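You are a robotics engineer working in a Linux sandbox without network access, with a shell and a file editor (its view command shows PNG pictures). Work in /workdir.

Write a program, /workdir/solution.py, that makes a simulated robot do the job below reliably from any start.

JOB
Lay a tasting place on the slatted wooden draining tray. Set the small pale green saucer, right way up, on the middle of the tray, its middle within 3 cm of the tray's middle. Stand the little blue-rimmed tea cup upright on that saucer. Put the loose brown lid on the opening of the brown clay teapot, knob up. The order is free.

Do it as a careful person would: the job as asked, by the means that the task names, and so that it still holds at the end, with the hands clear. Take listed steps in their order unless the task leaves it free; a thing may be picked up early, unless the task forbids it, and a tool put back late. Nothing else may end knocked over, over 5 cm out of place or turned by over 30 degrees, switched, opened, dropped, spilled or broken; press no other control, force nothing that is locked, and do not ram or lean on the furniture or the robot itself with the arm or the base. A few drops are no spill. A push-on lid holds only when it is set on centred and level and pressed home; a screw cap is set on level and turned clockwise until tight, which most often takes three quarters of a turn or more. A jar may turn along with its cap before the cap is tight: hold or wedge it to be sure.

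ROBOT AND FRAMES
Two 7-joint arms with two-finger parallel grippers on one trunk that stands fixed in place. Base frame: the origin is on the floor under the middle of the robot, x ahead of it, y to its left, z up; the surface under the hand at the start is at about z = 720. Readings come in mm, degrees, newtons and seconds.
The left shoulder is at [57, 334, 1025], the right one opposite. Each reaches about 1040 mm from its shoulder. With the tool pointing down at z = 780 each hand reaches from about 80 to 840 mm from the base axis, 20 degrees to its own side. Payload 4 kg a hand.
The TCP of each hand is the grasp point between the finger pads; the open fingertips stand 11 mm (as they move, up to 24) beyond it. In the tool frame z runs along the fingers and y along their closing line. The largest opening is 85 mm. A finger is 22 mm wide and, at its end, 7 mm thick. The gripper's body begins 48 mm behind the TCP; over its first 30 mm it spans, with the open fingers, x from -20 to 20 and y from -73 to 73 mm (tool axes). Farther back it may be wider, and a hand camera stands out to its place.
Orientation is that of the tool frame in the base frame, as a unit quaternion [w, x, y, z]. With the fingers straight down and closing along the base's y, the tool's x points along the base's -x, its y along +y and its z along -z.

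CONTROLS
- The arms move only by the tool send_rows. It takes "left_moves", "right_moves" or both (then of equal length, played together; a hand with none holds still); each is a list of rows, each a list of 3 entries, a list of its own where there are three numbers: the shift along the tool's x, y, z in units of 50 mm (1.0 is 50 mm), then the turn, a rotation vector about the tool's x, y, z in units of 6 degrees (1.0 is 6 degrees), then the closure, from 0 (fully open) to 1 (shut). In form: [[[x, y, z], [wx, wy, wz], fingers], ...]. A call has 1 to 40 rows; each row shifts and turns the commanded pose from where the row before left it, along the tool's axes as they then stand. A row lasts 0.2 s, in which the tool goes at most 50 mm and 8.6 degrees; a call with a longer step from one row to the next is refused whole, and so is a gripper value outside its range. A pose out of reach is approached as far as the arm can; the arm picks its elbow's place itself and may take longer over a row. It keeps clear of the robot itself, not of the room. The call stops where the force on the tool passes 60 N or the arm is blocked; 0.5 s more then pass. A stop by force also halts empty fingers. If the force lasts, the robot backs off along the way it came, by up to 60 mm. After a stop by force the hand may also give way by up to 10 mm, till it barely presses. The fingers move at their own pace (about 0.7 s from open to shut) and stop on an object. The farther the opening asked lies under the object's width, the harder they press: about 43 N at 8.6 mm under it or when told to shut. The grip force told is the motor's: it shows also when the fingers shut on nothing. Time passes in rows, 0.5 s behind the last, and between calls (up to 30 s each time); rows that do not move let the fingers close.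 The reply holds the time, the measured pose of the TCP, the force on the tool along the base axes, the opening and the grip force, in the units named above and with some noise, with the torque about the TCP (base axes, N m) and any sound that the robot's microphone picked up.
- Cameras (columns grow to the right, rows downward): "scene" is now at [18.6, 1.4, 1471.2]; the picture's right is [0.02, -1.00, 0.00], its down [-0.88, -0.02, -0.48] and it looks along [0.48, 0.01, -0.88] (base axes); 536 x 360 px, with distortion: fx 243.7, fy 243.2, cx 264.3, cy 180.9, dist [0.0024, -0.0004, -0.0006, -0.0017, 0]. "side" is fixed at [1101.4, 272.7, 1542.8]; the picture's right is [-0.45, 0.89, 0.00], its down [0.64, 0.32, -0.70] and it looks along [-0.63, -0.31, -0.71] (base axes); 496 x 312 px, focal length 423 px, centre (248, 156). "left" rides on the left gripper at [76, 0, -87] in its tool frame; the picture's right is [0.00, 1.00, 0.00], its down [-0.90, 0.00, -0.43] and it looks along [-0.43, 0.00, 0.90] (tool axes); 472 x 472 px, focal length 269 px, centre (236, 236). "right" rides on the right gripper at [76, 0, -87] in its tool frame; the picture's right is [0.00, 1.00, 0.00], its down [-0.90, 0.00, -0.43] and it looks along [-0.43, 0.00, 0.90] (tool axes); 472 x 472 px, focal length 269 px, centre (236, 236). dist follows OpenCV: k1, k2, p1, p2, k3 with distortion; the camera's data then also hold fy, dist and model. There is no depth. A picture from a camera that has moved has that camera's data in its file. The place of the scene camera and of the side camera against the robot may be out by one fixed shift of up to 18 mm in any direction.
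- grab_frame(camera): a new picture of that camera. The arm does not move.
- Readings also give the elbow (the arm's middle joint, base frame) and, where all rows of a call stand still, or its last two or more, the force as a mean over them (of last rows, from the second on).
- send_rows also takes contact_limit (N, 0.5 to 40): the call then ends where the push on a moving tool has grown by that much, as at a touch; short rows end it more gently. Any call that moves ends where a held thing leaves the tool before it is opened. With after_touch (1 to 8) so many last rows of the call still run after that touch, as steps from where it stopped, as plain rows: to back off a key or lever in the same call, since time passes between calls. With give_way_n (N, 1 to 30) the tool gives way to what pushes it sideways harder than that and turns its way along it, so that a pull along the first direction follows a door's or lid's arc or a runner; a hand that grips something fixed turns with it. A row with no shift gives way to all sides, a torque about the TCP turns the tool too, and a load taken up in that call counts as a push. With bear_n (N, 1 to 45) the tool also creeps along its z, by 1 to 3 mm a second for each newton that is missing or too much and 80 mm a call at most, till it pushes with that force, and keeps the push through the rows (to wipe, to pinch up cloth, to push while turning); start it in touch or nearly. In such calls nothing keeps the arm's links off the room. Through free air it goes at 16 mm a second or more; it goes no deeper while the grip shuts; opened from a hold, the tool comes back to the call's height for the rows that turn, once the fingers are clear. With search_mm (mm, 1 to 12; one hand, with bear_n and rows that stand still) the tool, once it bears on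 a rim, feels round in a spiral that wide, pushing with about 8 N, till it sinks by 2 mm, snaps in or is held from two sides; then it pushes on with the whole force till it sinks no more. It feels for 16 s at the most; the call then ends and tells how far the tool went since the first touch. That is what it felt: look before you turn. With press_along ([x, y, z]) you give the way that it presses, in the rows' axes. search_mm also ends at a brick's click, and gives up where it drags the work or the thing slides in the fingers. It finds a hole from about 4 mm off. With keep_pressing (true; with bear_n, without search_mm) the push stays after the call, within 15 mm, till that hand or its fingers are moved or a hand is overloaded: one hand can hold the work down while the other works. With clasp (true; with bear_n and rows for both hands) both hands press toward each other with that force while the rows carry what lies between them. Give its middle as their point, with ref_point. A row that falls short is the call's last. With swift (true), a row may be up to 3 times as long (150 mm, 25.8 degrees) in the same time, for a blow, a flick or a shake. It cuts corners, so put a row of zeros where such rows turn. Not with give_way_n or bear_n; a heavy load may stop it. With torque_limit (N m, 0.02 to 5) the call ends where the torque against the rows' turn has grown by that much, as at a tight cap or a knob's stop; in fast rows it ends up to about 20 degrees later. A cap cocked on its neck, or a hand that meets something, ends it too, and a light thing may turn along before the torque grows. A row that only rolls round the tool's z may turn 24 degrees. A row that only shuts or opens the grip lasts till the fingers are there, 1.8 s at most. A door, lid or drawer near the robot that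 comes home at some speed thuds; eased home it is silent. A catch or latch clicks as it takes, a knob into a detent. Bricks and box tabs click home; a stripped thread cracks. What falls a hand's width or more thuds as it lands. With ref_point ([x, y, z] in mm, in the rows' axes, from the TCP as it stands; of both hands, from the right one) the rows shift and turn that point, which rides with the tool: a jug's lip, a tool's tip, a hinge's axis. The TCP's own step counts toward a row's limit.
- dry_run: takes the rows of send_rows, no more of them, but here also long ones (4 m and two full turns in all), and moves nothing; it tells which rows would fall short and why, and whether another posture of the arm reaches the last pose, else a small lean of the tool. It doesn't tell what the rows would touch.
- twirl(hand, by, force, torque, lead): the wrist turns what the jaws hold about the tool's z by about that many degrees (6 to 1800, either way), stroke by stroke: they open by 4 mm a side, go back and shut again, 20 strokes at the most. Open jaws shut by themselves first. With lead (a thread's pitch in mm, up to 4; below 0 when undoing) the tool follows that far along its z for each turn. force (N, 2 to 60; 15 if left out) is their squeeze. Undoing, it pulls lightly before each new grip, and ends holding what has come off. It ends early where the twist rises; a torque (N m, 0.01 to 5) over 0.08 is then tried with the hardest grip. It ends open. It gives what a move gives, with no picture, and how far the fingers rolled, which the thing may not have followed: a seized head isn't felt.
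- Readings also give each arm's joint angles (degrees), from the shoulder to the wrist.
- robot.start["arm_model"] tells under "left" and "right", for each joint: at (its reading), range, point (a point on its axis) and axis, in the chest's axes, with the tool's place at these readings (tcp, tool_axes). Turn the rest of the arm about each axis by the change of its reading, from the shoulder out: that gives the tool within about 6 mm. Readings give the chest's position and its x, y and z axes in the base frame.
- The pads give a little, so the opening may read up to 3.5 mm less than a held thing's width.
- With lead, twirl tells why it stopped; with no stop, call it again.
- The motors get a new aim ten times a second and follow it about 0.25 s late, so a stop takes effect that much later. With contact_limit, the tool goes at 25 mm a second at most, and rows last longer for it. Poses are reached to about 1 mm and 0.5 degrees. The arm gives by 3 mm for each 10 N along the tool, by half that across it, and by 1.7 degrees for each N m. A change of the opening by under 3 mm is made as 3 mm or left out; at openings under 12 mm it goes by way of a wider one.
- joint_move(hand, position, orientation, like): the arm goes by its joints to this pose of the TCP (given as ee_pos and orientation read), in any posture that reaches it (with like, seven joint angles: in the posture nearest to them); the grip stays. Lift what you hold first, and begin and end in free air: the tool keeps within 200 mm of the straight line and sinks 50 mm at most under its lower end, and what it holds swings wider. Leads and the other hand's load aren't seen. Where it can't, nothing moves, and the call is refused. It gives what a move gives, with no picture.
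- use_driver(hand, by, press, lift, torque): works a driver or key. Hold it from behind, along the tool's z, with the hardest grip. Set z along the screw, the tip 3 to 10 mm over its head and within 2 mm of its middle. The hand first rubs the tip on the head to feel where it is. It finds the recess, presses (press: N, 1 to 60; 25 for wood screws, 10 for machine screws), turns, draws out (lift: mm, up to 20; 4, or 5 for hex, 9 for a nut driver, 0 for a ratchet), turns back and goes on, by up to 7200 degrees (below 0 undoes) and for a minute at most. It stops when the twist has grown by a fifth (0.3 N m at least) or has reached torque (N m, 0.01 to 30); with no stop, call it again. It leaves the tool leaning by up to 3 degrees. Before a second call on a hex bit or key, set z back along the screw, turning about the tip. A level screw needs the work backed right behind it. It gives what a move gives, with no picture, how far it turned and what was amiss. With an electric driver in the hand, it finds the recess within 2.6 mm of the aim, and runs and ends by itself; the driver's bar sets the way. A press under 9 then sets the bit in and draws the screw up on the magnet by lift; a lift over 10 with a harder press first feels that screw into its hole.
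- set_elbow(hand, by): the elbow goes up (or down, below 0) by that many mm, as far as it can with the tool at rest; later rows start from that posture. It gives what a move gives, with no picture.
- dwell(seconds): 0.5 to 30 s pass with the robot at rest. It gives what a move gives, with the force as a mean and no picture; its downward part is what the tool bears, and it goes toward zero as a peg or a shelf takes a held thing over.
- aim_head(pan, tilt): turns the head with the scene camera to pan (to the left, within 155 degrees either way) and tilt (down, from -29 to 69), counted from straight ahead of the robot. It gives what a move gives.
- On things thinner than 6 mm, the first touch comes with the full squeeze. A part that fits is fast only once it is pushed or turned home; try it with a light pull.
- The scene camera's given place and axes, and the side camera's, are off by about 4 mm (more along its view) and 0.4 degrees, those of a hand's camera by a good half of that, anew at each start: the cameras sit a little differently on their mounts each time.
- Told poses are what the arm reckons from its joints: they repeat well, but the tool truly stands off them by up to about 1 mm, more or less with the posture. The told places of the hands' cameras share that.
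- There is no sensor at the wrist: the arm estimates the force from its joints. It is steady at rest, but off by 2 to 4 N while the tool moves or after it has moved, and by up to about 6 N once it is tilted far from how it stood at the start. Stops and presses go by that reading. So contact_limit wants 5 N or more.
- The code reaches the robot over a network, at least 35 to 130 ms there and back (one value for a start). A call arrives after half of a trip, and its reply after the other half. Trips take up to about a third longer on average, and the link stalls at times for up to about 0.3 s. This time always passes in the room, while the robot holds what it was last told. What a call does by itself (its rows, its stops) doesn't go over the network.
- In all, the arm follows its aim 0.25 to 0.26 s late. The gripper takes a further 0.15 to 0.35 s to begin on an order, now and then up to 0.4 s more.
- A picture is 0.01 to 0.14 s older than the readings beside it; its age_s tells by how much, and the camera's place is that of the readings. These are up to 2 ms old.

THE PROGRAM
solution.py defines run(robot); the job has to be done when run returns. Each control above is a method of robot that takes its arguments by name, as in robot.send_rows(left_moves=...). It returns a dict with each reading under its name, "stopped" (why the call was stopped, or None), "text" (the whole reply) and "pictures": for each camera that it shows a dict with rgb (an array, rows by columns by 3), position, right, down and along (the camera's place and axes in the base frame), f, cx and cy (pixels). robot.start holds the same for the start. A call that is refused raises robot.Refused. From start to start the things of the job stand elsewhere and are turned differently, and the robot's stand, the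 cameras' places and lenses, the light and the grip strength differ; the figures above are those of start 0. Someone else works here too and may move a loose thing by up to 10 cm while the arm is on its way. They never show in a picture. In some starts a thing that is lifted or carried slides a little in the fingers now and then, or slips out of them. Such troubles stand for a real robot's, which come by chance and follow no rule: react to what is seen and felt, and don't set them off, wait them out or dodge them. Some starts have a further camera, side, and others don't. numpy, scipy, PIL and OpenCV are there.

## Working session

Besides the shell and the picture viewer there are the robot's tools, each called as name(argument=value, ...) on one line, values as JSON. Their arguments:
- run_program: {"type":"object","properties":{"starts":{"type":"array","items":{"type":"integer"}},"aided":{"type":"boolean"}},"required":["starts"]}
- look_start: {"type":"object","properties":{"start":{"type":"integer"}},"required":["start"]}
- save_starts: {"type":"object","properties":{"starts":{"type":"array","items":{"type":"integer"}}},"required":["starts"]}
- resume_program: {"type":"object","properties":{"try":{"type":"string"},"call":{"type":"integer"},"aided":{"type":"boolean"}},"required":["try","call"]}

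Start 0 reads:
t: 0.0
left_ee_pos: [550.8, 300.3, 976.4]
left_orientation: [0.0, 0.0, 1.0, 0.0]
left_ft_force: [0.0, 0.0, 0.0]
left_ft_torque: [0.0, 0.0, 0.0]
left_width: 85.0
left_grip_force: 0.1
left_joint angles: [-33.2, 49.2, -76.5, 81.1, 47.6, 85.7, 138.7]
left_elbow: [317.1, 511.0, 1304.8]
right_ee_pos: [504.2, -202.0, 981.4]
right_orientation: [-0.002, 0.0, 1.0, -0.001]
right_ft_force: [0.0, 0.0, 0.0]
right_ft_torque: [0.0, 0.0, 0.0]
right_width: 85.0
right_grip_force: 0.1
right_joint angles: [-14.5, 32.5, -49.5, 86.7, 25.3, 72.8, 141.7]
right_elbow: [273.2, -393.1, 1382.1]
chest position: [0.0, -0.1, 1024.8]
chest axes: [[1.0, 0.0, 0.0], [0.0, 1.0, 0.0], [0.0, 0.0, 1.0]]
head pan, tilt: [1.1, 61.1]
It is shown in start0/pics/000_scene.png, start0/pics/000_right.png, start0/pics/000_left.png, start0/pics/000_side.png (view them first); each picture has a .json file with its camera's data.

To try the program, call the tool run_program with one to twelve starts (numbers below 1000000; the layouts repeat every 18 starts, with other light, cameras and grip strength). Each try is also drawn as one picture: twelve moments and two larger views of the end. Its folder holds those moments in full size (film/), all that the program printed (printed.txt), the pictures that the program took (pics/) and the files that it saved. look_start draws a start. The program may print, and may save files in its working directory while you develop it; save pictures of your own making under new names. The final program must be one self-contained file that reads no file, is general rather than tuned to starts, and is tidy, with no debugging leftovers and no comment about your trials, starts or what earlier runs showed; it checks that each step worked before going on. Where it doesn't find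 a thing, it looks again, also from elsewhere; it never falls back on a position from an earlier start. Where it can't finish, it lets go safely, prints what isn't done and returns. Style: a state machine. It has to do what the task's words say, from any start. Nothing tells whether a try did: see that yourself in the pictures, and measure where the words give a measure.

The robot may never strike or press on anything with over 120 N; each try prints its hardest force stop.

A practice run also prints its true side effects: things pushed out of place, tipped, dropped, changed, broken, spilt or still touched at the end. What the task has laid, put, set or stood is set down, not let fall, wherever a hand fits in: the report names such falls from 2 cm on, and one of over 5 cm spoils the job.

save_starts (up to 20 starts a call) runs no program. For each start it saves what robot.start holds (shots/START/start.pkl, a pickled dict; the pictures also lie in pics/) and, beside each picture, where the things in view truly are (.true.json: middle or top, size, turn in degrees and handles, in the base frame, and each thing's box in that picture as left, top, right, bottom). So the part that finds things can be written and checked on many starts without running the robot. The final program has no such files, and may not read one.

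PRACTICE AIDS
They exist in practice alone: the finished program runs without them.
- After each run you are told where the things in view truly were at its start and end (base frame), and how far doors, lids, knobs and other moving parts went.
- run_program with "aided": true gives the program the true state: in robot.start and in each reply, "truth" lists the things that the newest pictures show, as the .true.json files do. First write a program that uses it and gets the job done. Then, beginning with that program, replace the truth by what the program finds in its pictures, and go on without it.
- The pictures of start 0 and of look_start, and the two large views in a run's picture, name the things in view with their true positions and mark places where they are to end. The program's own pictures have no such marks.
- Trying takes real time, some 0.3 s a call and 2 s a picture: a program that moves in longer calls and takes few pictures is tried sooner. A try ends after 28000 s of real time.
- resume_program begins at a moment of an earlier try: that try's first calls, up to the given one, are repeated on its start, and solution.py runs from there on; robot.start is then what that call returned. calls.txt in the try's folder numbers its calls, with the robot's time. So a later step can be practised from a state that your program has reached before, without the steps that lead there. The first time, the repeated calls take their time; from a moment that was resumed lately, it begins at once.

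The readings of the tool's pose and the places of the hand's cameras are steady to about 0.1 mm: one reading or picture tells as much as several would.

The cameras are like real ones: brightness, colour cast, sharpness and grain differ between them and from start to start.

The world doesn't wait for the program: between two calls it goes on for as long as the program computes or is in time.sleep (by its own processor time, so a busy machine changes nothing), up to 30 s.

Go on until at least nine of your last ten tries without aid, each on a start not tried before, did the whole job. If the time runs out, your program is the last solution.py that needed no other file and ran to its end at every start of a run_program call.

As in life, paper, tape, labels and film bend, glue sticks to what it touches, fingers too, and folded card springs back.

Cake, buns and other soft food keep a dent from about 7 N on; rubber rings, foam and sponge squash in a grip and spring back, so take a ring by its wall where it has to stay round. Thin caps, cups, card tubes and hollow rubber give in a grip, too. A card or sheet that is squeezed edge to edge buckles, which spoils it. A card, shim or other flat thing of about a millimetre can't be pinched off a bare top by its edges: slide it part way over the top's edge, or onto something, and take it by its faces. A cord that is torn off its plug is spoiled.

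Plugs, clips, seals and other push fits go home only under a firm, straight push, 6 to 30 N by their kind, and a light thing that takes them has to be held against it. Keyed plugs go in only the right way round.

```bash
cd /workdir; ls -laR . | head -60; for f in start0/pics/*.json; do echo $f; cat $f; echo; done; nproc; free -g; python3 -c "import cv2, scipy, numpy; print(cv2.__version__, scipy.__version__, numpy.__version__)"; pip list 2>/dev/null
```

```text
.:
total 16
drwxr-xr-x  4 agent agent 4096 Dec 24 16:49 .
drwxr-xr-x 22 root  root  4096 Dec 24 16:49 ..
drwxr-xr-x  2 agent agent 4096 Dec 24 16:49 pics
drwxr-xr-x  3 agent agent 4096 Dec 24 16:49 start0

./pics:
total 8
drwxr-xr-x 2 agent agent 4096 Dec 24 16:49 .
drwxr-xr-x 4 agent agent 4096 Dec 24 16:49 ..

./start0:
total 12
drwxr-xr-x 3 agent agent 4096 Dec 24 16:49 .
drwxr-xr-x 4 agent agent 4096 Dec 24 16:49 ..
drwxr-xr-x 2 agent agent 4096 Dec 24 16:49 pics

./start0/pics:
total 1172
drwxr-xr-x 2 agent agent   4096 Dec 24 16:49 .
drwxr-xr-x 3 agent agent   4096 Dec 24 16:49 ..
-rw-r--r-- 1 agent agent    193 Jan  1  1970 000_left.json
-rw-r--r-- 1 agent agent 291342 Jan  1  1970 000_left.png
-rw-r--r-- 1 agent agent    193 Jan  1  1970 000_right.json
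-rw-r--r-- 1 agent agent 315502 Jan  1  1970 000_right.png
-rw-r--r-- 1 agent agent    273 Jan  1  1970 000_scene.json
-rw-r--r-- 1 agent agent 299063 Jan  1  1970 000_scene.png
-rw-r--r-- 1 agent agent    197 Jan  1  1970 000_side.json
-rw-r--r-- 1 agent agent 255998 Jan  1  1970 000_side.png
start0/pics/000_left.json
{"position": [474.6, 300.2, 1063.4], "right": [0.0005, 1.0, -0.0014], "down": [0.9017, 0.0002, 0.4324], "along": [0.4324, -0.0014, -0.9017], "f": 268.6, "cx": 236.0, "cy": 236.0, "age_s": 0.05}
start0/pics/000_right.json
{"position": [428.6, -202.5, 1069.0], "right": [0.002, 1.0, -0.0019], "down": [0.9031, -0.001, 0.4294], "along": [0.4294, -0.0026, -0.9031], "f": 268.6, "cx": 236.0, "cy": 236.0, "age_s": 0.05}
start0/pics/000_scene.json
{"position": [18.6, 1.4, 1471.2], "right": [0.0193, -0.9998, 0.0], "down": [-0.8752, -0.0169, -0.4835], "along": [0.4834, 0.0093, -0.8754], "f": 243.7, "cx": 264.3, "cy": 180.9, "fy": 243.2, "dist": [0.0024, -0.0004, -0.0006, -0.0017, 0], "model": "radial", "age_s": 0.039}
start0/pics/000_side.json
{"position": [1101.4, 272.7, 1542.8], "right": [-0.4478, 0.8942, 0.0], "down": [0.6387, 0.3198, -0.6998], "along": [-0.6258, -0.3134, -0.7143], "f": 423.3, "cx": 248.0, "cy": 156.0, "age_s": 0.048}
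2
               total        used        free      shared  buff/cache   available
Mem:               3           0           3           0           0           3
Swap:              0           0           0
4.12.0 1.16.1 2.3.5
```

View /workdir/start0/pics/000_scene.png

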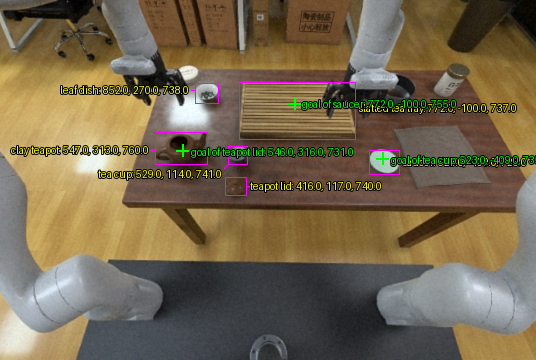

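View /workdir/start0/pics/000_right.png

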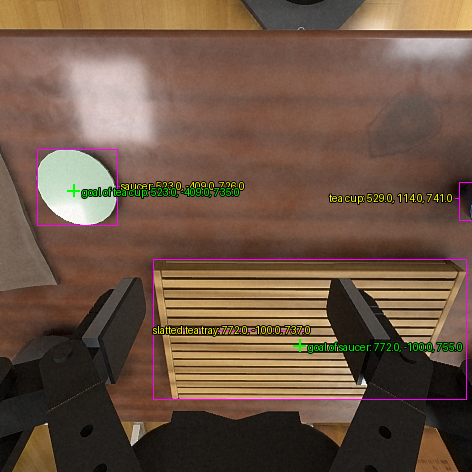

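View /workdir/start0/pics/000_left.png

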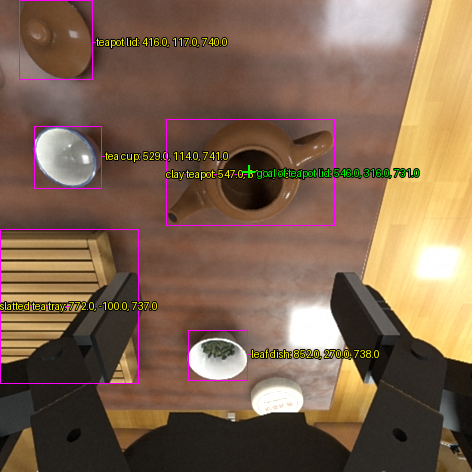

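View /workdir/start0/pics/000_side.png

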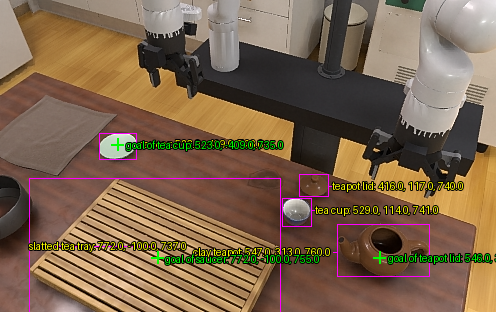

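save_starts(starts=[0,1,2,3,4,5,6,7,8,9,10,11,12,13,14,15,16,17])

```text
shots/0: start.pkl, pics/000_scene.true.json, pics/000_right.true.json, pics/000_left.true.json, pics/000_side.true.json
shots/1: start.pkl, pics/000_scene.true.json, pics/000_right.true.json, pics/000_left.true.json, pics/000_side.true.json
shots/2: start.pkl, pics/000_scene.true.json, pics/000_right.true.json, pics/000_left.true.json, pics/000_side.true.json
shots/3: start.pkl, pics/000_scene.true.json, pics/000_right.true.json, pics/000_left.true.json, pics/000_side.true.json
shots/4: start.pkl, pics/000_scene.true.json, pics/000_right.true.json, pics/000_left.true.json, pics/000_side.true.json
shots/5: start.pkl, pics/000_scene.true.json, pics/000_right.true.json, pics/000_left.true.json, pics/000_side.true.json
shots/6: start.pkl, pics/000_scene.true.json, pics/000_right.true.json, pics/000_left.true.json, pics/000_side.true.json
shots/7: start.pkl, pics/000_scene.true.json, pics/000_right.true.json, pics/000_left.true.json, pics/000_side.true.json
shots/8: start.pkl, pics/000_scene.true.json, pics/000_right.true.json, pics/000_left.true.json, pics/000_side.true.json
shots/9: start.pkl, pics/000_scene.true.json, pics/000_right.true.json, pics/000_left.true.json, pics/000_side.true.json
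shots/10: start.pkl, pics/000_scene.true.json, pics/000_right.true.json, pics/000_left.true.json, pics/000_side.true.json
shots/11: start.pkl, pics/000_scene.true.json, pics/000_right.true.json, pics/000_left.true.json, pics/000_side.true.json
shots/12: start.pkl, pics/000_scene.true.json, pics/000_right.true.json, pics/000_left.true.json, pics/000_side.true.json
shots/13: start.pkl, pics/000_scene.true.json, pics/000_right.true.json, pics/000_left.true.json, pics/000_side.true.json
shots/14: start.pkl, pics/000_scene.true.json, pics/000_right.true.json, pics/000_left.true.json, pics/000_side.true.json
shots/15: start.pkl, pics/000_scene.true.json, pics/000_right.true.json, pics/000_left.true.json, pics/000_side.true.json
shots/16: start.pkl, pics/000_scene.true.json, pics/000_right.true.json, pics/000_left.true.json, pics/000_side.true.json
shots/17: start.pkl, pics/000_scene.true.json, pics/000_right.true.json, pics/000_left.true.json, pics/000_side.true.json
```

```bash
cd /workdir; ls -R shots/0; cat shots/0/pics/000_scene.true.json; echo; python3 -c "
import pickle
s=pickle.load(open('shots/0/start.pkl','rb'))
for k,v in s.items():
    if k=='pictures':
        for c,p in v.items(): print(c,{a:(b if a!='rgb' else b.shape) for a,b in p.items()})
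    else: print(k,repr(v))
"
```

```text
shots/0:
pics
start.pkl

shots/0/pics:
000_left.json
000_left.png
000_left.true.json
000_right.json
000_right.png
000_right.true.json
000_scene.json
000_scene.png
000_scene.true.json
000_side.json
000_side.png
000_side.true.json
{"time_s": 0.0, "things": [{"name": "saucer", "centre": [523.0, -409.0, 726.0], "size": [100.0, 100.0, 12.0], "yaw": 74.0, "tilt": 0, "foot_top_z": [720.0, 732.0], "box": [369, 150, 399, 174]}, {"name": "slatted tea tray top", "top": [772.0, -100.0, 755.0], "size": [400.0, 240.0], "yaw": -90.0}, {"name": "tea cup", "centre": [529.0, 114.0, 741.0], "size": [66.0, 66.0, 43.0], "yaw": 127.0, "tilt": 0, "foot_top_z": [720.0, 763.0], "box": [228, 146, 247, 164]}, {"name": "teapot lid", "centre": [416.0, 117.0, 740.0], "size": [70.0, 70.0, 40.0], "yaw": -5.0, "tilt": 0, "foot_top_z": [720.0, 760.0], "handles": [[416.0, 117.0, 756.0]], "box": [225, 177, 246, 195]}, {"name": "clay teapot", "centre": [547.0, 313.0, 760.0], "size": [193.0, 113.0, 79.0], "yaw": 115.0, "tilt": 0, "foot_top_z": [720.0, 799.0], "handles": [[509.0, 395.0, 765.0]], "box": [155, 132, 207, 164]}, {"name": "slatted tea tray", "centre": [772.0, -100.0, 737.0], "size": [440.0, 280.0, 35.0], "yaw": -90.0, "tilt": 0, "foot_top_z": [720.0, 755.0], "box": [239, 82, 355, 139]}, {"name": "leaf dish", "centre": [852.0, 270.0, 738.0], "size": [96.0, 94.0, 36.0], "yaw": -90.0, "tilt": 0, "foot_top_z": [720.0, 756.0], "box": [195, 83, 218, 103]}]}
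stopped None
text 't: 0.0\nleft_ee_pos: [550.8, 300.3, 976.4]\nleft_orientation: [0.0, 0.0, 1.0, 0.0]\nleft_ft_force: [0.0, 0.0, 0.0]\nleft_ft_torque: [0.0, 0.0, 0.0]\nleft_width: 85.0\nleft_grip_force: 0.1\nleft_joint angles: [-33.2, 49.2, -76.5, 81.1, 47.6, 85.7, 138.7]\nleft_elbow: [317.1, 511.0, 1304.8]\nright_ee_pos: [504.2, -202.0, 981.4]\nright_orientation: [-0.002, 0.0, 1.0, -0.001]\nright_ft_force: [0.0, 0.0, 0.0]\nright_ft_torque: [0.0, 0.0, 0.0]\nright_width: 85.0\nright_grip_force: 0.1\nright_joint angles: [-14.5, 32.5, -49.5, 86.7, 25.3, 72.8, 141.7]\nright_elbow: [273.2, -393.1, 1382.1]\nchest position: [0.0, -0.1, 1024.8]\nchest axes: [[1.0, 0.0, 0.0], [0.0, 1.0, 0.0], [0.0, 0.0, 1.0]]\nhead pan, tilt: [1.1, 61.1]'
t 0.0
left_ee_pos [550.8, 300.3, 976.4]
left_orientation [0.0, 0.0, 1.0, 0.0]
left_ft_force [0.0, 0.0, 0.0]
left_ft_torque [0.0, 0.0, 0.0]
left_width 85.0
left_grip_force 0.1
left_joint angles [-33.2, 49.2, -76.5, 81.1, 47.6, 85.7, 138.7]
left_elbow [317.1, 511.0, 1304.8]
right_ee_pos [504.2, -202.0, 981.4]
right_orientation [-0.002, 0.0, 1.0, -0.001]
right_ft_force [0.0, 0.0, 0.0]
right_ft_torque [0.0, 0.0, 0.0]
right_width 85.0
right_grip_force 0.1
right_joint angles [-14.5, 32.5, -49.5, 86.7, 25.3, 72.8, 141.7]
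right_elbow [273.2, -393.1, 1382.1]
chest position [0.0, -0.1, 1024.8]
chest axes [[1.0, 0.0, 0.0], [0.0, 1.0, 0.0], [0.0, 0.0, 1.0]]
head pan, tilt [1.1, 61.1]
scene {'position': array([1.8600e+01, 1.4000e+00, 1.4712e+03]), 'right': array([ 0.0193, -0.9998,  0.    ]), 'down': array([-0.8752, -0.0169, -0.4835]), 'along': array([ 0.4834,  0.0093, -0.8754]), 'f': 243.7, 'cx': 264.3, 'cy': 180.9, 'fy': 243.2, 'dist': array([ 0.0024, -0.0004, -0.0006, -0.0017,  0.    ]), 'model': 'radial', 'age_s': 0.039, 'rgb': (360, 536, 3)}
right {'position': array([ 428.6, -202.5, 1069. ]), 'right': array([ 0.002 ,  1.    , -0.0019]), 'down': array([ 0.9031, -0.001 ,  0.4294]), 'along': array([ 0.4294, -0.0026, -0.9031]), 'f': 268.6, 'cx': 236.0, 'cy': 236.0, 'age_s': 0.05, 'rgb': (472, 472, 3)}
left {'position': array([ 474.6,  300.2, 1063.4]), 'right': array([ 5.0e-04,  1.0e+00, -1.4e-03]), 'down': array([9.017e-01, 2.000e-04, 4.324e-01]), 'along': array([ 0.4324, -0.0014, -0.9017]), 'f': 268.6, 'cx': 236.0, 'cy': 236.0, 'age_s': 0.05, 'rgb': (472, 472, 3)}
side {'position': array([1101.4,  272.7, 1542.8]), 'right': array([-0.4478,  0.8942,  0.    ]), 'down': array([ 0.6387,  0.3198, -0.6998]), 'along': array([-0.6258, -0.3134, -0.7143]), 'f': 423.3, 'cx': 248.0, 'cy': 156.0, 'age_s': 0.048, 'rgb': (312, 496, 3)}
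arm_model {'left': {'at': [-33.19, 49.18, -76.46, 81.11, 47.56, 85.73, 138.74], 'range': [[-175.0, 175.0], [-126.0, 126.0], [-175.0, 175.0], [2.0, 145.0], [-175.0, 175.0], [-117.0, 117.0], [-175.0, 175.0]], 'point': [[60.0, 330.0, -128.4], [57.1, 334.5, 0.0], [186.8, 427.0, 137.5], [317.5, 510.7, 279.7], [471.3, 370.3, 269.0], [550.6, 300.5, 261.1], [550.6, 300.4, 93.7]], 'axis': [[0.0, 0.0, -1.0], [-0.5474, 0.8369, 0.0], [0.6333, 0.4143, 0.6537], [0.4036, 0.5439, -0.7358], [0.7502, -0.657, -0.0741], [0.6588, 0.7523, 0.0003], [0.0005, 0.0, -1.0]], 'slides': [False, False, False, False, False, False, False], 'tcp': [550.7, 300.4, -48.4], 'tool_axes': [[-1.0, -0.0008, -0.0005], [-0.0008, 1.0, 0.0], [0.0005, 0.0, -1.0]]}, 'right': {'at': [-14.48, 32.45, -49.52, 86.71, 25.26, 72.76, 141.75], 'range': [[-175.0, 175.0], [-126.0, 126.0], [-175.0, 175.0], [2.0, 145.0], [-175.0, 175.0], [-117.0, 117.0], [-175.0, 175.0]], 'point': [[60.0, -330.0, -128.4], [58.7, -335.2, 0.0], [166.4, -369.6, 177.5], [272.7, -392.8, 357.7], [426.0, -264.7, 297.9], [505.3, -201.9, 266.2], [504.6, -202.0, 98.7]], 'axis': [[0.0, 0.0, 1.0], [0.2501, 0.9682, 0.0], [-0.5196, 0.1342, -0.8438], [-0.4591, 0.7891, 0.4082], [-0.7493, -0.5907, 0.2993], [-0.6189, 0.7855, 0.0011], [0.0031, 0.0011, 1.0]], 'slides': [False, False, False, False, False, False, False], 'tcp': [504.2, -202.2, -43.3], 'tool_axes': [[-1.0, 0.0004, 0.0031], [0.0004, 1.0, -0.0011], [-0.0031, -0.0011, -1.0]]}}
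```

```bash
cd /workdir; cat > tools_list.py <<'E'
import pickle,json,glob
for i in range(18):
    s=pickle.load(open(f'shots/{i}/start.pkl','rb'))
    th={}
    for f in glob.glob(f'shots/{i}/pics/*.true.json'):
        for t in json.load(open(f))['things']: th[t['name']]=t
    print('==',i,list(s['pictures']),s['left_ee_pos'],s['right_ee_pos'],s['head pan, tilt'],s['chest position'], s['pictures']['scene']['f'], s['pictures']['scene']['rgb'].shape, s['pictures']['left']['f'], s['pictures']['left']['rgb'].shape)
    for n,t in sorted(th.items()):
        print('   ',n,t.get('centre',t.get('top')),t['size'],t['yaw'],t.get('tilt'),t.get('foot_top_z'),t.get('handles',''))
E
python3 tools_list.py
python3 -c "
from PIL import Image
for k in range(3):
    W=Image.new('RGB',(1700,1200))
    for j in range(6):
        i=k*6+j
        im=Image.open(f'shots/{i}/pics/000_scene.png'); print(im.size)
        im=im.resize((int(im.width*1.5),int(im.height*1.5)),Image.LANCZOS).crop((0,0,850,400))
        W.paste(im,((j%2)*850,(j//2)*400))
    W.save(f'pics/sc{k}.png')
"
```

```text
== 0 ['scene', 'right', 'left', 'side'] [550.8, 300.3, 976.4] [504.2, -202.0, 981.4] [1.1, 61.1] [0.0, -0.1, 1024.8] 243.7 (360, 536, 3) 268.6 (472, 472, 3)
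    clay teapot [547.0, 313.0, 760.0] [193.0, 113.0, 79.0] 115.0 0 [720.0, 799.0] [[509.0, 395.0, 765.0]]
    leaf dish [852.0, 270.0, 738.0] [96.0, 94.0, 36.0] -90.0 0 [720.0, 756.0] 
    saucer [523.0, -409.0, 726.0] [100.0, 100.0, 12.0] 74.0 0 [720.0, 732.0] 
    slatted tea tray [772.0, -100.0, 737.0] [440.0, 280.0, 35.0] -90.0 0 [720.0, 755.0] 
    slatted tea tray top [772.0, -100.0, 755.0] [400.0, 240.0] -90.0 None None 
    tea cup [529.0, 114.0, 741.0] [66.0, 66.0, 43.0] 127.0 0 [720.0, 763.0] 
    teapot lid [416.0, 117.0, 740.0] [70.0, 70.0, 40.0] -5.0 0 [720.0, 760.0] [[416.0, 117.0, 756.0]]
== 1 ['scene', 'right', 'left', 'side'] [490.4, 234.3, 1047.6] [490.1, -234.9, 1040.9] [0.8, 58.5] [-0.1, -0.0, 1024.9] 212.4 (360, 536, 3) 268.6 (472, 472, 3)
    clay teapot [427.0, 332.0, 760.0] [193.0, 113.0, 79.0] 90.0 0 [720.0, 799.0] [[427.0, 423.0, 765.0]]
    leaf dish [719.0, 320.0, 738.0] [96.0, 94.0, 36.0] -90.0 0 [720.0, 756.0] 
    saucer [414.0, -250.0, 726.0] [100.0, 100.0, 12.0] -51.0 0 [720.0, 732.0] 
    slatted tea tray [639.0, -50.0, 737.0] [440.0, 280.0, 35.0] -90.0 0 [720.0, 755.0] 
    slatted tea tray top [639.0, -50.0, 755.0] [400.0, 240.0] -90.0 None None 
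    tea cup [419.0, -85.0, 741.0] [66.0, 66.0, 43.0] 68.0 0 [720.0, 763.0] 
    teapot lid [417.0, 54.0, 740.0] [70.0, 70.0, 40.0] 4.0 0 [720.0, 760.0] [[417.0, 54.0, 756.0]]
== 2 ['scene', 'right', 'left', 'side'] [466.6, 279.3, 1054.6] [517.0, -167.6, 990.6] [-0.2, 57.8] [-0.2, -0.1, 1024.9] 255.1 (360, 536, 3) 268.6 (472, 472, 3)
    clay teapot [485.0, 355.0, 760.0] [193.0, 113.0, 79.0] 159.0 0 [720.0, 799.0] [[400.0, 387.0, 765.0]]
    saucer [578.0, -127.0, 726.0] [100.0, 100.0, 12.0] 7.0 0 [720.0, 732.0] 
    slatted tea tray [826.0, -50.0, 737.0] [440.0, 280.0, 35.0] -90.0 0 [720.0, 755.0] 
    slatted tea tray top [826.0, -50.0, 755.0] [400.0, 240.0] -90.0 None None 
    tea cup [496.0, 95.0, 741.0] [66.0, 66.0, 43.0] -144.0 0 [720.0, 763.0] 
    teapot lid [602.0, 102.0, 740.0] [70.0, 70.0, 40.0] -10.0 0 [720.0, 760.0] [[602.0, 102.0, 756.0]]
== 3 ['scene', 'right', 'left', 'side'] [534.8, 98.5, 997.9] [496.8, -382.2, 1020.2] [2.0, 54.9] [0.0, 0.0, 1024.7] 209.8 (360, 536, 3) 268.6 (472, 472, 3)
    clay teapot [495.0, 321.0, 760.0] [193.0, 113.0, 79.0] -94.0 0 [720.0, 799.0] [[489.0, 230.0, 765.0]]
    leaf dish [780.0, 139.0, 738.0] [96.0, 94.0, 36.0] -90.0 0 [720.0, 756.0] 
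    saucer [449.0, -335.0, 726.0] [100.0, 100.0, 12.0] 99.0 0 [720.0, 732.0] 
    slatted tea tray [700.0, -231.0, 737.0] [440.0, 280.0, 35.0] -90.0 0 [720.0, 755.0] 
    slatted tea tray top [700.0, -231.0, 755.0] [400.0, 240.0] -90.0 None None 
(536, 360)
(536, 360)
(536, 360)
(536, 360)
(536, 360)
(536, 360)
(536, 360)
(536, 360)
(536, 360)
(536, 360)
(536, 360)
(536, 360)
(536, 360)
(536, 360)
(536, 360)
(536, 360)
(536, 360)
(536, 360)Traceback (most recent call last):
  File "/workdir/tools_list.py", line 9, in <module>
    print('   ',n,t.get('centre',t.get('top')),t['size'],t['yaw'],t.get('tilt'),t.get('foot_top_z'),t.get('handles',''))
                                               ~^^^^^^^^
KeyError: 'size'
```

```bash
cd /workdir; sed -i "s/t\['size'\],t\['yaw'\]/t.get('size'),t.get('yaw')/; s/th\[t\['name'\]\]=t/th[t['name']]={**th.get(t['name'],{}),**t}/" tools_list.py; python3 tools_list.py | grep -v 'tray top' | sed -n '20,200p'; cat shots/3/pics/000_scene.true.json
```

```text
    teapot lid [602.0, 102.0, 740.0] [70.0, 70.0, 40.0] -10.0 0 [720.0, 760.0] [[602.0, 102.0, 756.0]]
== 3 ['scene', 'right', 'left', 'side'] [534.8, 98.5, 997.9] [496.8, -382.2, 1020.2] [2.0, 54.9] [0.0, 0.0, 1024.7] 209.8 (360, 536, 3) 268.6 (472, 472, 3)
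    clay teapot [495.0, 321.0, 760.0] [193.0, 113.0, 79.0] -94.0 0 [720.0, 799.0] [[489.0, 230.0, 765.0]]
    leaf dish [780.0, 139.0, 738.0] [96.0, 94.0, 36.0] -90.0 0 [720.0, 756.0] 
    saucer [449.0, -335.0, 726.0] [100.0, 100.0, 12.0] 99.0 0 [720.0, 732.0] 
    slatted tea tray [700.0, -231.0, 737.0] [440.0, 280.0, 35.0] -90.0 0 [720.0, 755.0] 
    tea cloth [562.0, -671.0, 723.0] None None None None 
    tea cup [471.0, -452.0, 741.0] [66.0, 66.0, 43.0] 96.0 0 [720.0, 763.0] 
    teapot lid [471.0, -75.0, 740.0] [70.0, 70.0, 40.0] 10.0 0 [720.0, 760.0] [[471.0, -75.0, 756.0]]
== 4 ['scene', 'right', 'left', 'side'] [501.0, 210.6, 1041.3] [489.7, -236.0, 1022.9] [8.8, 57.4] [-0.1, 0.1, 1024.7] 248.3 (360, 536, 3) 268.6 (472, 472, 3)
    clay teapot [608.0, 341.0, 760.0] [193.0, 113.0, 79.0] -139.0 0 [720.0, 799.0] [[539.0, 282.0, 765.0]]
    saucer [638.0, -403.0, 726.0] [100.0, 100.0, 12.0] 28.0 0 [720.0, 732.0] 
    slatted tea tray [746.0, -100.0, 737.0] [440.0, 280.0, 35.0] -90.0 0 [720.0, 755.0] 
    tea cup [406.0, -122.0, 741.0] [66.0, 66.0, 43.0] -158.0 0 [720.0, 763.0] 
    teapot lid [429.0, 46.0, 740.0] [70.0, 70.0, 40.0] 83.0 0 [720.0, 760.0] [[429.0, 46.0, 756.0]]
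== 5 ['scene', 'right', 'left', 'side'] [549.2, 302.6, 994.6] [533.5, -99.7, 971.5] [6.7, 58.0] [0.1, 0.1, 1024.7] 246.8 (360, 536, 3) 268.6 (472, 472, 3)
    clay teapot [441.0, 396.0, 760.0] [193.0, 113.0, 79.0] 152.0 0 [720.0, 799.0] [[361.0, 439.0, 765.0]]
    leaf dish [780.0, 376.0, 738.0] [96.0, 94.0, 36.0] -90.0 0 [720.0, 756.0] 
    saucer [412.0, -270.0, 726.0] [100.0, 100.0, 12.0] 62.0 0 [720.0, 732.0] 
    slatted tea tray [700.0, 6.0, 737.0] [440.0, 280.0, 35.0] -90.0 0 [720.0, 755.0] 
    tea cup [509.0, -49.0, 741.0] [66.0, 66.0, 43.0] -172.0 0 [720.0, 763.0] 
    teapot lid [490.0, 217.0, 740.0] [70.0, 70.0, 40.0] -26.0 0 [720.0, 760.0] [[490.0, 217.0, 756.0]]
== 6 ['scene', 'right', 'left', 'side'] [543.5, 311.7, 956.0] [520.4, -155.0, 1014.8] [7.5, 46.3] [-0.0, -0.0, 1024.7] 276.3 (360, 536, 3) 268.6 (472, 472, 3)
    clay teapot [729.0, 421.0, 760.0] [193.0, 113.0, 79.0] -88.0 0 [720.0, 799.0] [[732.0, 330.0, 765.0]]
    leaf dish [867.0, 320.0, 738.0] [96.0, 94.0, 36.0] -90.0 0 [720.0, 756.0] 
    saucer [494.0, -316.0, 726.0] [100.0, 100.0, 12.0] -24.0 0 [720.0, 732.0] 
    slatted tea tray [787.0, -50.0, 737.0] [440.0, 280.0, 35.0] -90.0 0 [720.0, 755.0] 
    tea cup [487.0, -86.0, 741.0] [66.0, 66.0, 43.0] -34.0 0 [720.0, 763.0] 
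    teapot lid [487.0, 271.0, 740.0] [70.0, 70.0, 40.0] -95.0 0 [720.0, 760.0] [[487.0, 271.0, 756.0]]
== 7 ['scene', 'right', 'left', 'side'] [514.7, 175.1, 966.7] [499.7, -214.0, 975.3] [1.3, 51.9] [0.0, 0.2, 1024.9] 266.0 (360, 536, 3) 268.6 (472, 472, 3)
    clay teapot [584.0, 277.0, 760.0] [193.0, 113.0, 79.0] -59.0 0 [720.0, 799.0] [[631.0, 200.0, 765.0]]
    leaf dish [822.0, 220.0, 738.0] [96.0, 94.0, 36.0] -90.0 0 [720.0, 756.0] 
    saucer [447.0, -379.0, 726.0] [100.0, 100.0, 12.0] -84.0 0 [720.0, 732.0] 
    slatted tea tray [742.0, -150.0, 737.0] [440.0, 280.0, 35.0] -90.0 0 [720.0, 755.0] 
    tea cup [446.0, -55.0, 741.0] [66.0, 66.0, 43.0] 113.0 0 [720.0, 763.0] 
    teapot lid [416.0, 184.0, 740.0] [70.0, 70.0, 40.0] 148.0 0 [720.0, 760.0] [[416.0, 184.0, 756.0]]
== 8 ['scene', 'right', 'left', 'side'] [500.5, 212.9, 1042.8] [492.9, -228.2, 1002.1] [-7.1, 55.3] [-0.0, -0.2, 1024.8] 243.8 (360, 536, 3) 268.6 (472, 472, 3)
    clay teapot [461.0, 268.0, 760.0] [193.0, 113.0, 79.0] -136.0 0 [720.0, 799.0] [[396.0, 205.0, 765.0]]
    leaf dish [819.0, 270.0, 738.0] [96.0, 94.0, 36.0] -90.0 0 [720.0, 756.0] 
    saucer [450.0, -294.0, 726.0] [100.0, 100.0, 12.0] -42.0 0 [720.0, 732.0] 
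    slatted tea tray [739.0, -100.0, 737.0] [440.0, 280.0, 35.0] -90.0 0 [720.0, 755.0] 
    tea cup [496.0, 101.0, 741.0] [66.0, 66.0, 43.0] -12.0 0 [720.0, 763.0] 
    teapot lid [512.0, 6.0, 740.0] [70.0, 70.0, 40.0] 86.0 0 [720.0, 760.0] [[512.0, 6.0, 756.0]]
== 9 ['scene', 'right', 'left', 'side'] [490.9, 317.3, 1014.3] [444.1, -115.1, 1057.4] [21.0, 59.2] [-0.1, -0.1, 1024.9] 232.0 (360, 536, 3) 268.6 (472, 472, 3)
    clay teapot [561.0, 444.0, 760.0] [193.0, 113.0, 79.0] 16.0 0 [720.0, 799.0] [[648.0, 469.0, 765.0]]
    leaf dish [839.0, 320.0, 738.0] [96.0, 94.0, 36.0] -90.0 0 [720.0, 756.0] 
    saucer [487.0, -222.0, 726.0] [100.0, 100.0, 12.0] -171.0 0 [720.0, 732.0] 
    tea cup [474.0, -25.0, 741.0] [66.0, 66.0, 43.0] -156.0 0 [720.0, 763.0] 
    teapot lid [389.0, 182.0, 740.0] [70.0, 70.0, 40.0] 163.0 0 [720.0, 760.0] [[389.0, 182.0, 756.0]]
== 10 ['scene', 'right', 'left', 'side'] [444.8, 117.1, 1047.8] [541.3, -234.8, 954.4] [-3.5, 60.5] [-0.2, -0.1, 1024.8] 280.2 (360, 536, 3) 268.6 (472, 472, 3)
    clay teapot [461.0, 282.0, 760.0] [193.0, 113.0, 79.0] 104.0 0 [720.0, 799.0] [[439.0, 370.0, 765.0]]
    saucer [488.0, -379.0, 726.0] [100.0, 100.0, 12.0] -7.0 0 [720.0, 732.0] 
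    slatted tea tray [754.0, -100.0, 737.0] [440.0, 280.0, 35.0] -90.0 0 [720.0, 755.0] 
    slop bowl [840.0, -500.0, 760.0] [160.0, 156.0, 80.0] -90.0 0 [720.0, 800.0] 
    tea cup [400.0, 106.0, 741.0] [66.0, 66.0, 43.0] -30.0 0 [720.0, 763.0] 
    teapot lid [552.0, -99.0, 740.0] [70.0, 70.0, 40.0] -148.0 0 [720.0, 760.0] [[552.0, -99.0, 756.0]]
== 11 ['scene', 'right', 'left', 'side'] [476.9, 262.2, 1040.2] [517.7, -164.4, 1027.8] [9.8, 48.6] [-0.0, 0.0, 1024.8] 245.4 (360, 536, 3) 268.6 (472, 472, 3)
    clay teapot [568.0, 400.0, 760.0] [193.0, 113.0, 79.0] -166.0 0 [720.0, 799.0] [[480.0, 378.0, 765.0]]
    leaf dish [780.0, 341.0, 738.0] [96.0, 94.0, 36.0] -90.0 0 [720.0, 756.0] 
    saucer [405.0, -198.0, 726.0] [100.0, 100.0, 12.0] -70.0 0 [720.0, 732.0] 
    slatted tea tray [700.0, -29.0, 737.0] [440.0, 280.0, 35.0] -90.0 0 [720.0, 755.0] 
    tea cup [384.0, 3.0, 741.0] [66.0, 66.0, 43.0] 76.0 0 [720.0, 763.0] 
    teapot lid [483.0, 164.0, 740.0] [70.0, 70.0, 40.0] -52.0 0 [720.0, 760.0] [[483.0, 164.0, 756.0]]
== 12 ['scene', 'right', 'left', 'side'] [494.6, 225.3, 979.4] [515.5, -172.4, 959.6] [-0.5, 51.0] [0.2, -0.1, 1024.9] 255.6 (360, 536, 3) 268.6 (472, 472, 3)
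    clay teapot [644.0, 293.0, 760.0] [193.0, 113.0, 79.0] 95.0 0 [720.0, 799.0] [[636.0, 383.0, 765.0]]
    leaf dish [780.0, 286.0, 738.0] [96.0, 94.0, 36.0] -90.0 0 [720.0, 756.0] 
    saucer [434.0, -320.0, 726.0] [100.0, 100.0, 12.0] 34.0 0 [720.0, 732.0] 
    slatted tea tray [700.0, -84.0, 737.0] [440.0, 280.0, 35.0] -90.0 0 [720.0, 755.0] 
    tea cup [375.0, 17.0, 741.0] [66.0, 66.0, 43.0] -92.0 0 [720.0, 763.0] 
    teapot lid [388.0, 176.0, 740.0] [70.0, 70.0, 40.0] -55.0 0 [720.0, 760.0] [[388.0, 176.0, 756.0]]
== 13 ['scene', 'right', 'left', 'side'] [517.5, 353.9, 988.9] [520.9, -154.7, 1015.1] [10.0, 52.4] [-0.1, 0.1, 1025.0] 239.1 (360, 536, 3) 268.6 (472, 472, 3)
    clay teapot [557.0, 331.0, 760.0] [193.0, 113.0, 79.0] -172.0 0 [720.0, 799.0] [[467.0, 319.0, 765.0]]
    leaf dish [780.0, 362.0, 738.0] [96.0, 94.0, 36.0] -90.0 0 [720.0, 756.0] 
    saucer [465.0, -206.0, 726.0] [100.0, 100.0, 12.0] -10.0 0 [720.0, 732.0] 
    slatted tea tray [700.0, -8.0, 737.0] [440.0, 280.0, 35.0] -90.0 0 [720.0, 755.0] 
    tea cup [391.0, -7.0, 741.0] [66.0, 66.0, 43.0] -137.0 0 [720.0, 763.0] 
    teapot lid [498.0, 154.0, 740.0] [70.0, 70.0, 40.0] -72.0 0 [720.0, 760.0] [[498.0, 154.0, 756.0]]
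== 14 ['scene', 'right', 'left', 'side'] [502.5, 208.2, 1017.9] [550.3, -300.2, 950.5] [3.0, 50.5] [-0.1, -0.1, 1024.8] 216.7 (360, 536, 3) 268.6 (472, 472, 3)
    clay teapot [581.0, 333.0, 760.0] [193.0, 113.0, 79.0] -159.0 0 [720.0, 799.0] [[496.0, 300.0, 765.0]]
    leaf dish [780.0, 245.0, 738.0] [96.0, 94.0, 36.0] -90.0 0 [720.0, 756.0] 
    saucer [406.0, -314.0, 726.0] [100.0, 100.0, 12.0] 122.0 0 [720.0, 732.0] 
    slatted tea tray [700.0, -125.0, 737.0] [440.0, 280.0, 35.0] -90.0 0 [720.0, 755.0] 
    slop bowl [840.0, -500.0, 760.0] [160.0, 156.0, 80.0] -90.0 0 [720.0, 800.0] 
    tea cloth [562.0, -621.0, 723.0] None None None None 
    tea cup [389.0, -167.0, 741.0] [66.0, 66.0, 43.0] 78.0 0 [720.0, 763.0] 
    teapot lid [476.0, 94.0, 740.0] [70.0, 70.0, 40.0] -179.0 0 [720.0, 760.0] [[476.0, 94.0, 756.0]]
== 15 ['scene', 'right', 'left', 'side'] [476.0, 262.3, 1020.4] [516.0, -172.6, 1004.0] [9.5, 46.6] [0.1, -0.2, 1024.9] 218.2 (360, 536, 3) 268.6 (472, 472, 3)
    clay teapot [540.0, 246.0, 760.0] [193.0, 113.0, 79.0] 88.0 0 [720.0, 799.0] [[544.0, 337.0, 765.0]]
    leaf dish [720.0, 270.0, 738.0] [96.0, 94.0, 36.0] -90.0 0 [720.0, 756.0] 
    saucer [435.0, -173.0, 726.0] [100.0, 100.0, 12.0] 2.0 0 [720.0, 732.0] 
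    slatted tea tray [640.0, -100.0, 737.0] [440.0, 280.0, 35.0] -90.0 0 [720.0, 755.0] 
    tea cup [379.0, -15.0, 741.0] [66.0, 66.0, 43.0] -4.0 0 [720.0, 763.0] 
    teapot lid [408.0, 81.0, 740.0] [70.0, 70.0, 40.0] -107.0 0 [720.0, 760.0] [[408.0, 81.0, 756.0]]
== 16 ['scene', 'right', 'left', 'side'] [482.8, 249.3, 1024.7] [515.1, -173.2, 1008.4] [-0.7, 44.5] [-0.1, -0.1, 1024.7] 256.4 (360, 536, 3) 268.6 (472, 472, 3)
    clay teapot [723.0, 436.0, 760.0] [193.0, 113.0, 79.0] -179.0 0 [720.0, 799.0] [[632.0, 434.0, 765.0]]
    leaf dish [790.0, 270.0, 738.0] [96.0, 94.0, 36.0] -90.0 0 [720.0, 756.0] 
    saucer [480.0, -278.0, 726.0] [100.0, 100.0, 12.0] -138.0 0 [720.0, 732.0] 
    slatted tea tray [710.0, -100.0, 737.0] [440.0, 280.0, 35.0] -90.0 0 [720.0, 755.0] 
    tea cup [491.0, 62.0, 741.0] [66.0, 66.0, 43.0] 41.0 0 [720.0, 763.0] 
    teapot lid [655.0, 183.0, 740.0] [70.0, 70.0, 40.0] 114.0 0 [720.0, 760.0] [[655.0, 183.0, 756.0]]
== 17 ['scene', 'right', 'left', 'side'] [374.0, 39.6, 1054.5] [572.1, -430.7, 963.7] [1.1, 55.7] [-0.0, -0.1, 1024.8] 271.6 (360, 536, 3) 268.6 (472, 472, 3)
    clay teapot [383.0, 280.0, 760.0] [193.0, 113.0, 79.0] -118.0 0 [720.0, 799.0] [[340.0, 200.0, 765.0]]
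    saucer [347.0, -373.0, 726.0] [100.0, 100.0, 12.0] -61.0 0 [720.0, 732.0] 
    slatted tea tray [587.0, -150.0, 737.0] [440.0, 280.0, 35.0] -90.0 0 [720.0, 755.0] 
    slop bowl [790.0, -550.0, 760.0] [160.0, 156.0, 80.0] -90.0 0 [720.0, 800.0] 
    tea cloth [512.0, -671.0, 723.0] None None None None 
    tea cup [376.0, -185.0, 741.0] [66.0, 66.0, 43.0] 9.0 0 [720.0, 763.0] 
    teapot lid [363.0, -11.0, 740.0] [70.0, 70.0, 40.0] -152.0 0 [720.0, 760.0] [[363.0, -11.0, 756.0]]
{"time_s": 0.0, "things": [{"name": "saucer", "centre": [449.0, -335.0, 726.0], "size": [100.0, 100.0, 12.0], "yaw": 99.0, "tilt": 0, "foot_top_z": [720.0, 732.0], "box": [341, 191, 367, 213]}, {"name": "slatted tea tray top", "top": [700.0, -231.0, 755.0], "size": [400.0, 240.0], "yaw": -90.0}, {"name": "tea cup", "centre": [471.0, -452.0, 741.0], "size": [66.0, 66.0, 43.0], "yaw": 96.0, "tilt": 0, "foot_top_z": [720.0, 763.0], "box": [376, 187, 394, 203]}, {"name": "teapot lid", "centre": [471.0, -75.0, 740.0], "size": [70.0, 70.0, 40.0], "yaw": 10.0, "tilt": 0, "foot_top_z": [720.0, 760.0], "handles": [[471.0, -75.0, 756.0]], "box": [280, 188, 298, 204]}, {"name": "clay teapot", "centre": [495.0, 321.0, 760.0], "size": [193.0, 113.0, 79.0], "yaw": -94.0, "tilt": 0, "foot_top_z": [720.0, 799.0], "handles": [[489.0, 230.0, 765.0]], "box": [166, 171, 215, 197]}, {"name": "leaf dish", "centre": [780.0, 139.0, 738.0], "size": [96.0, 94.0, 36.0], "yaw": -90.0, "tilt": 0, "foot_top_z": [720.0, 756.0], "box": [233, 130, 253, 147]}, {"name": "slatted tea tray", "centre": [700.0, -231.0, 737.0], "size": [440.0, 280.0, 35.0], "yaw": -90.0, "tilt": 0, "foot_top_z": [720.0, 755.0], "box": [273, 130, 378, 181]}, {"name": "tea cloth", "centre": [562.0, -671.0, 723.0], "corners": [[700.0, -788.0, 724.0],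 [676.0, -530.0, 726.0], [414.0, -550.0, 723.0], [438.0, -809.0, 724.0]], "top_z": 726.0, "own_corners": [[414.0, -550.0, 723.0], [438.0, -809.0, 724.0], [700.0, -788.0, 724.0], [676.0, -530.0, 726.0]], "lies_open": 1.0, "box": [385, 158, 467, 213]}]}
```

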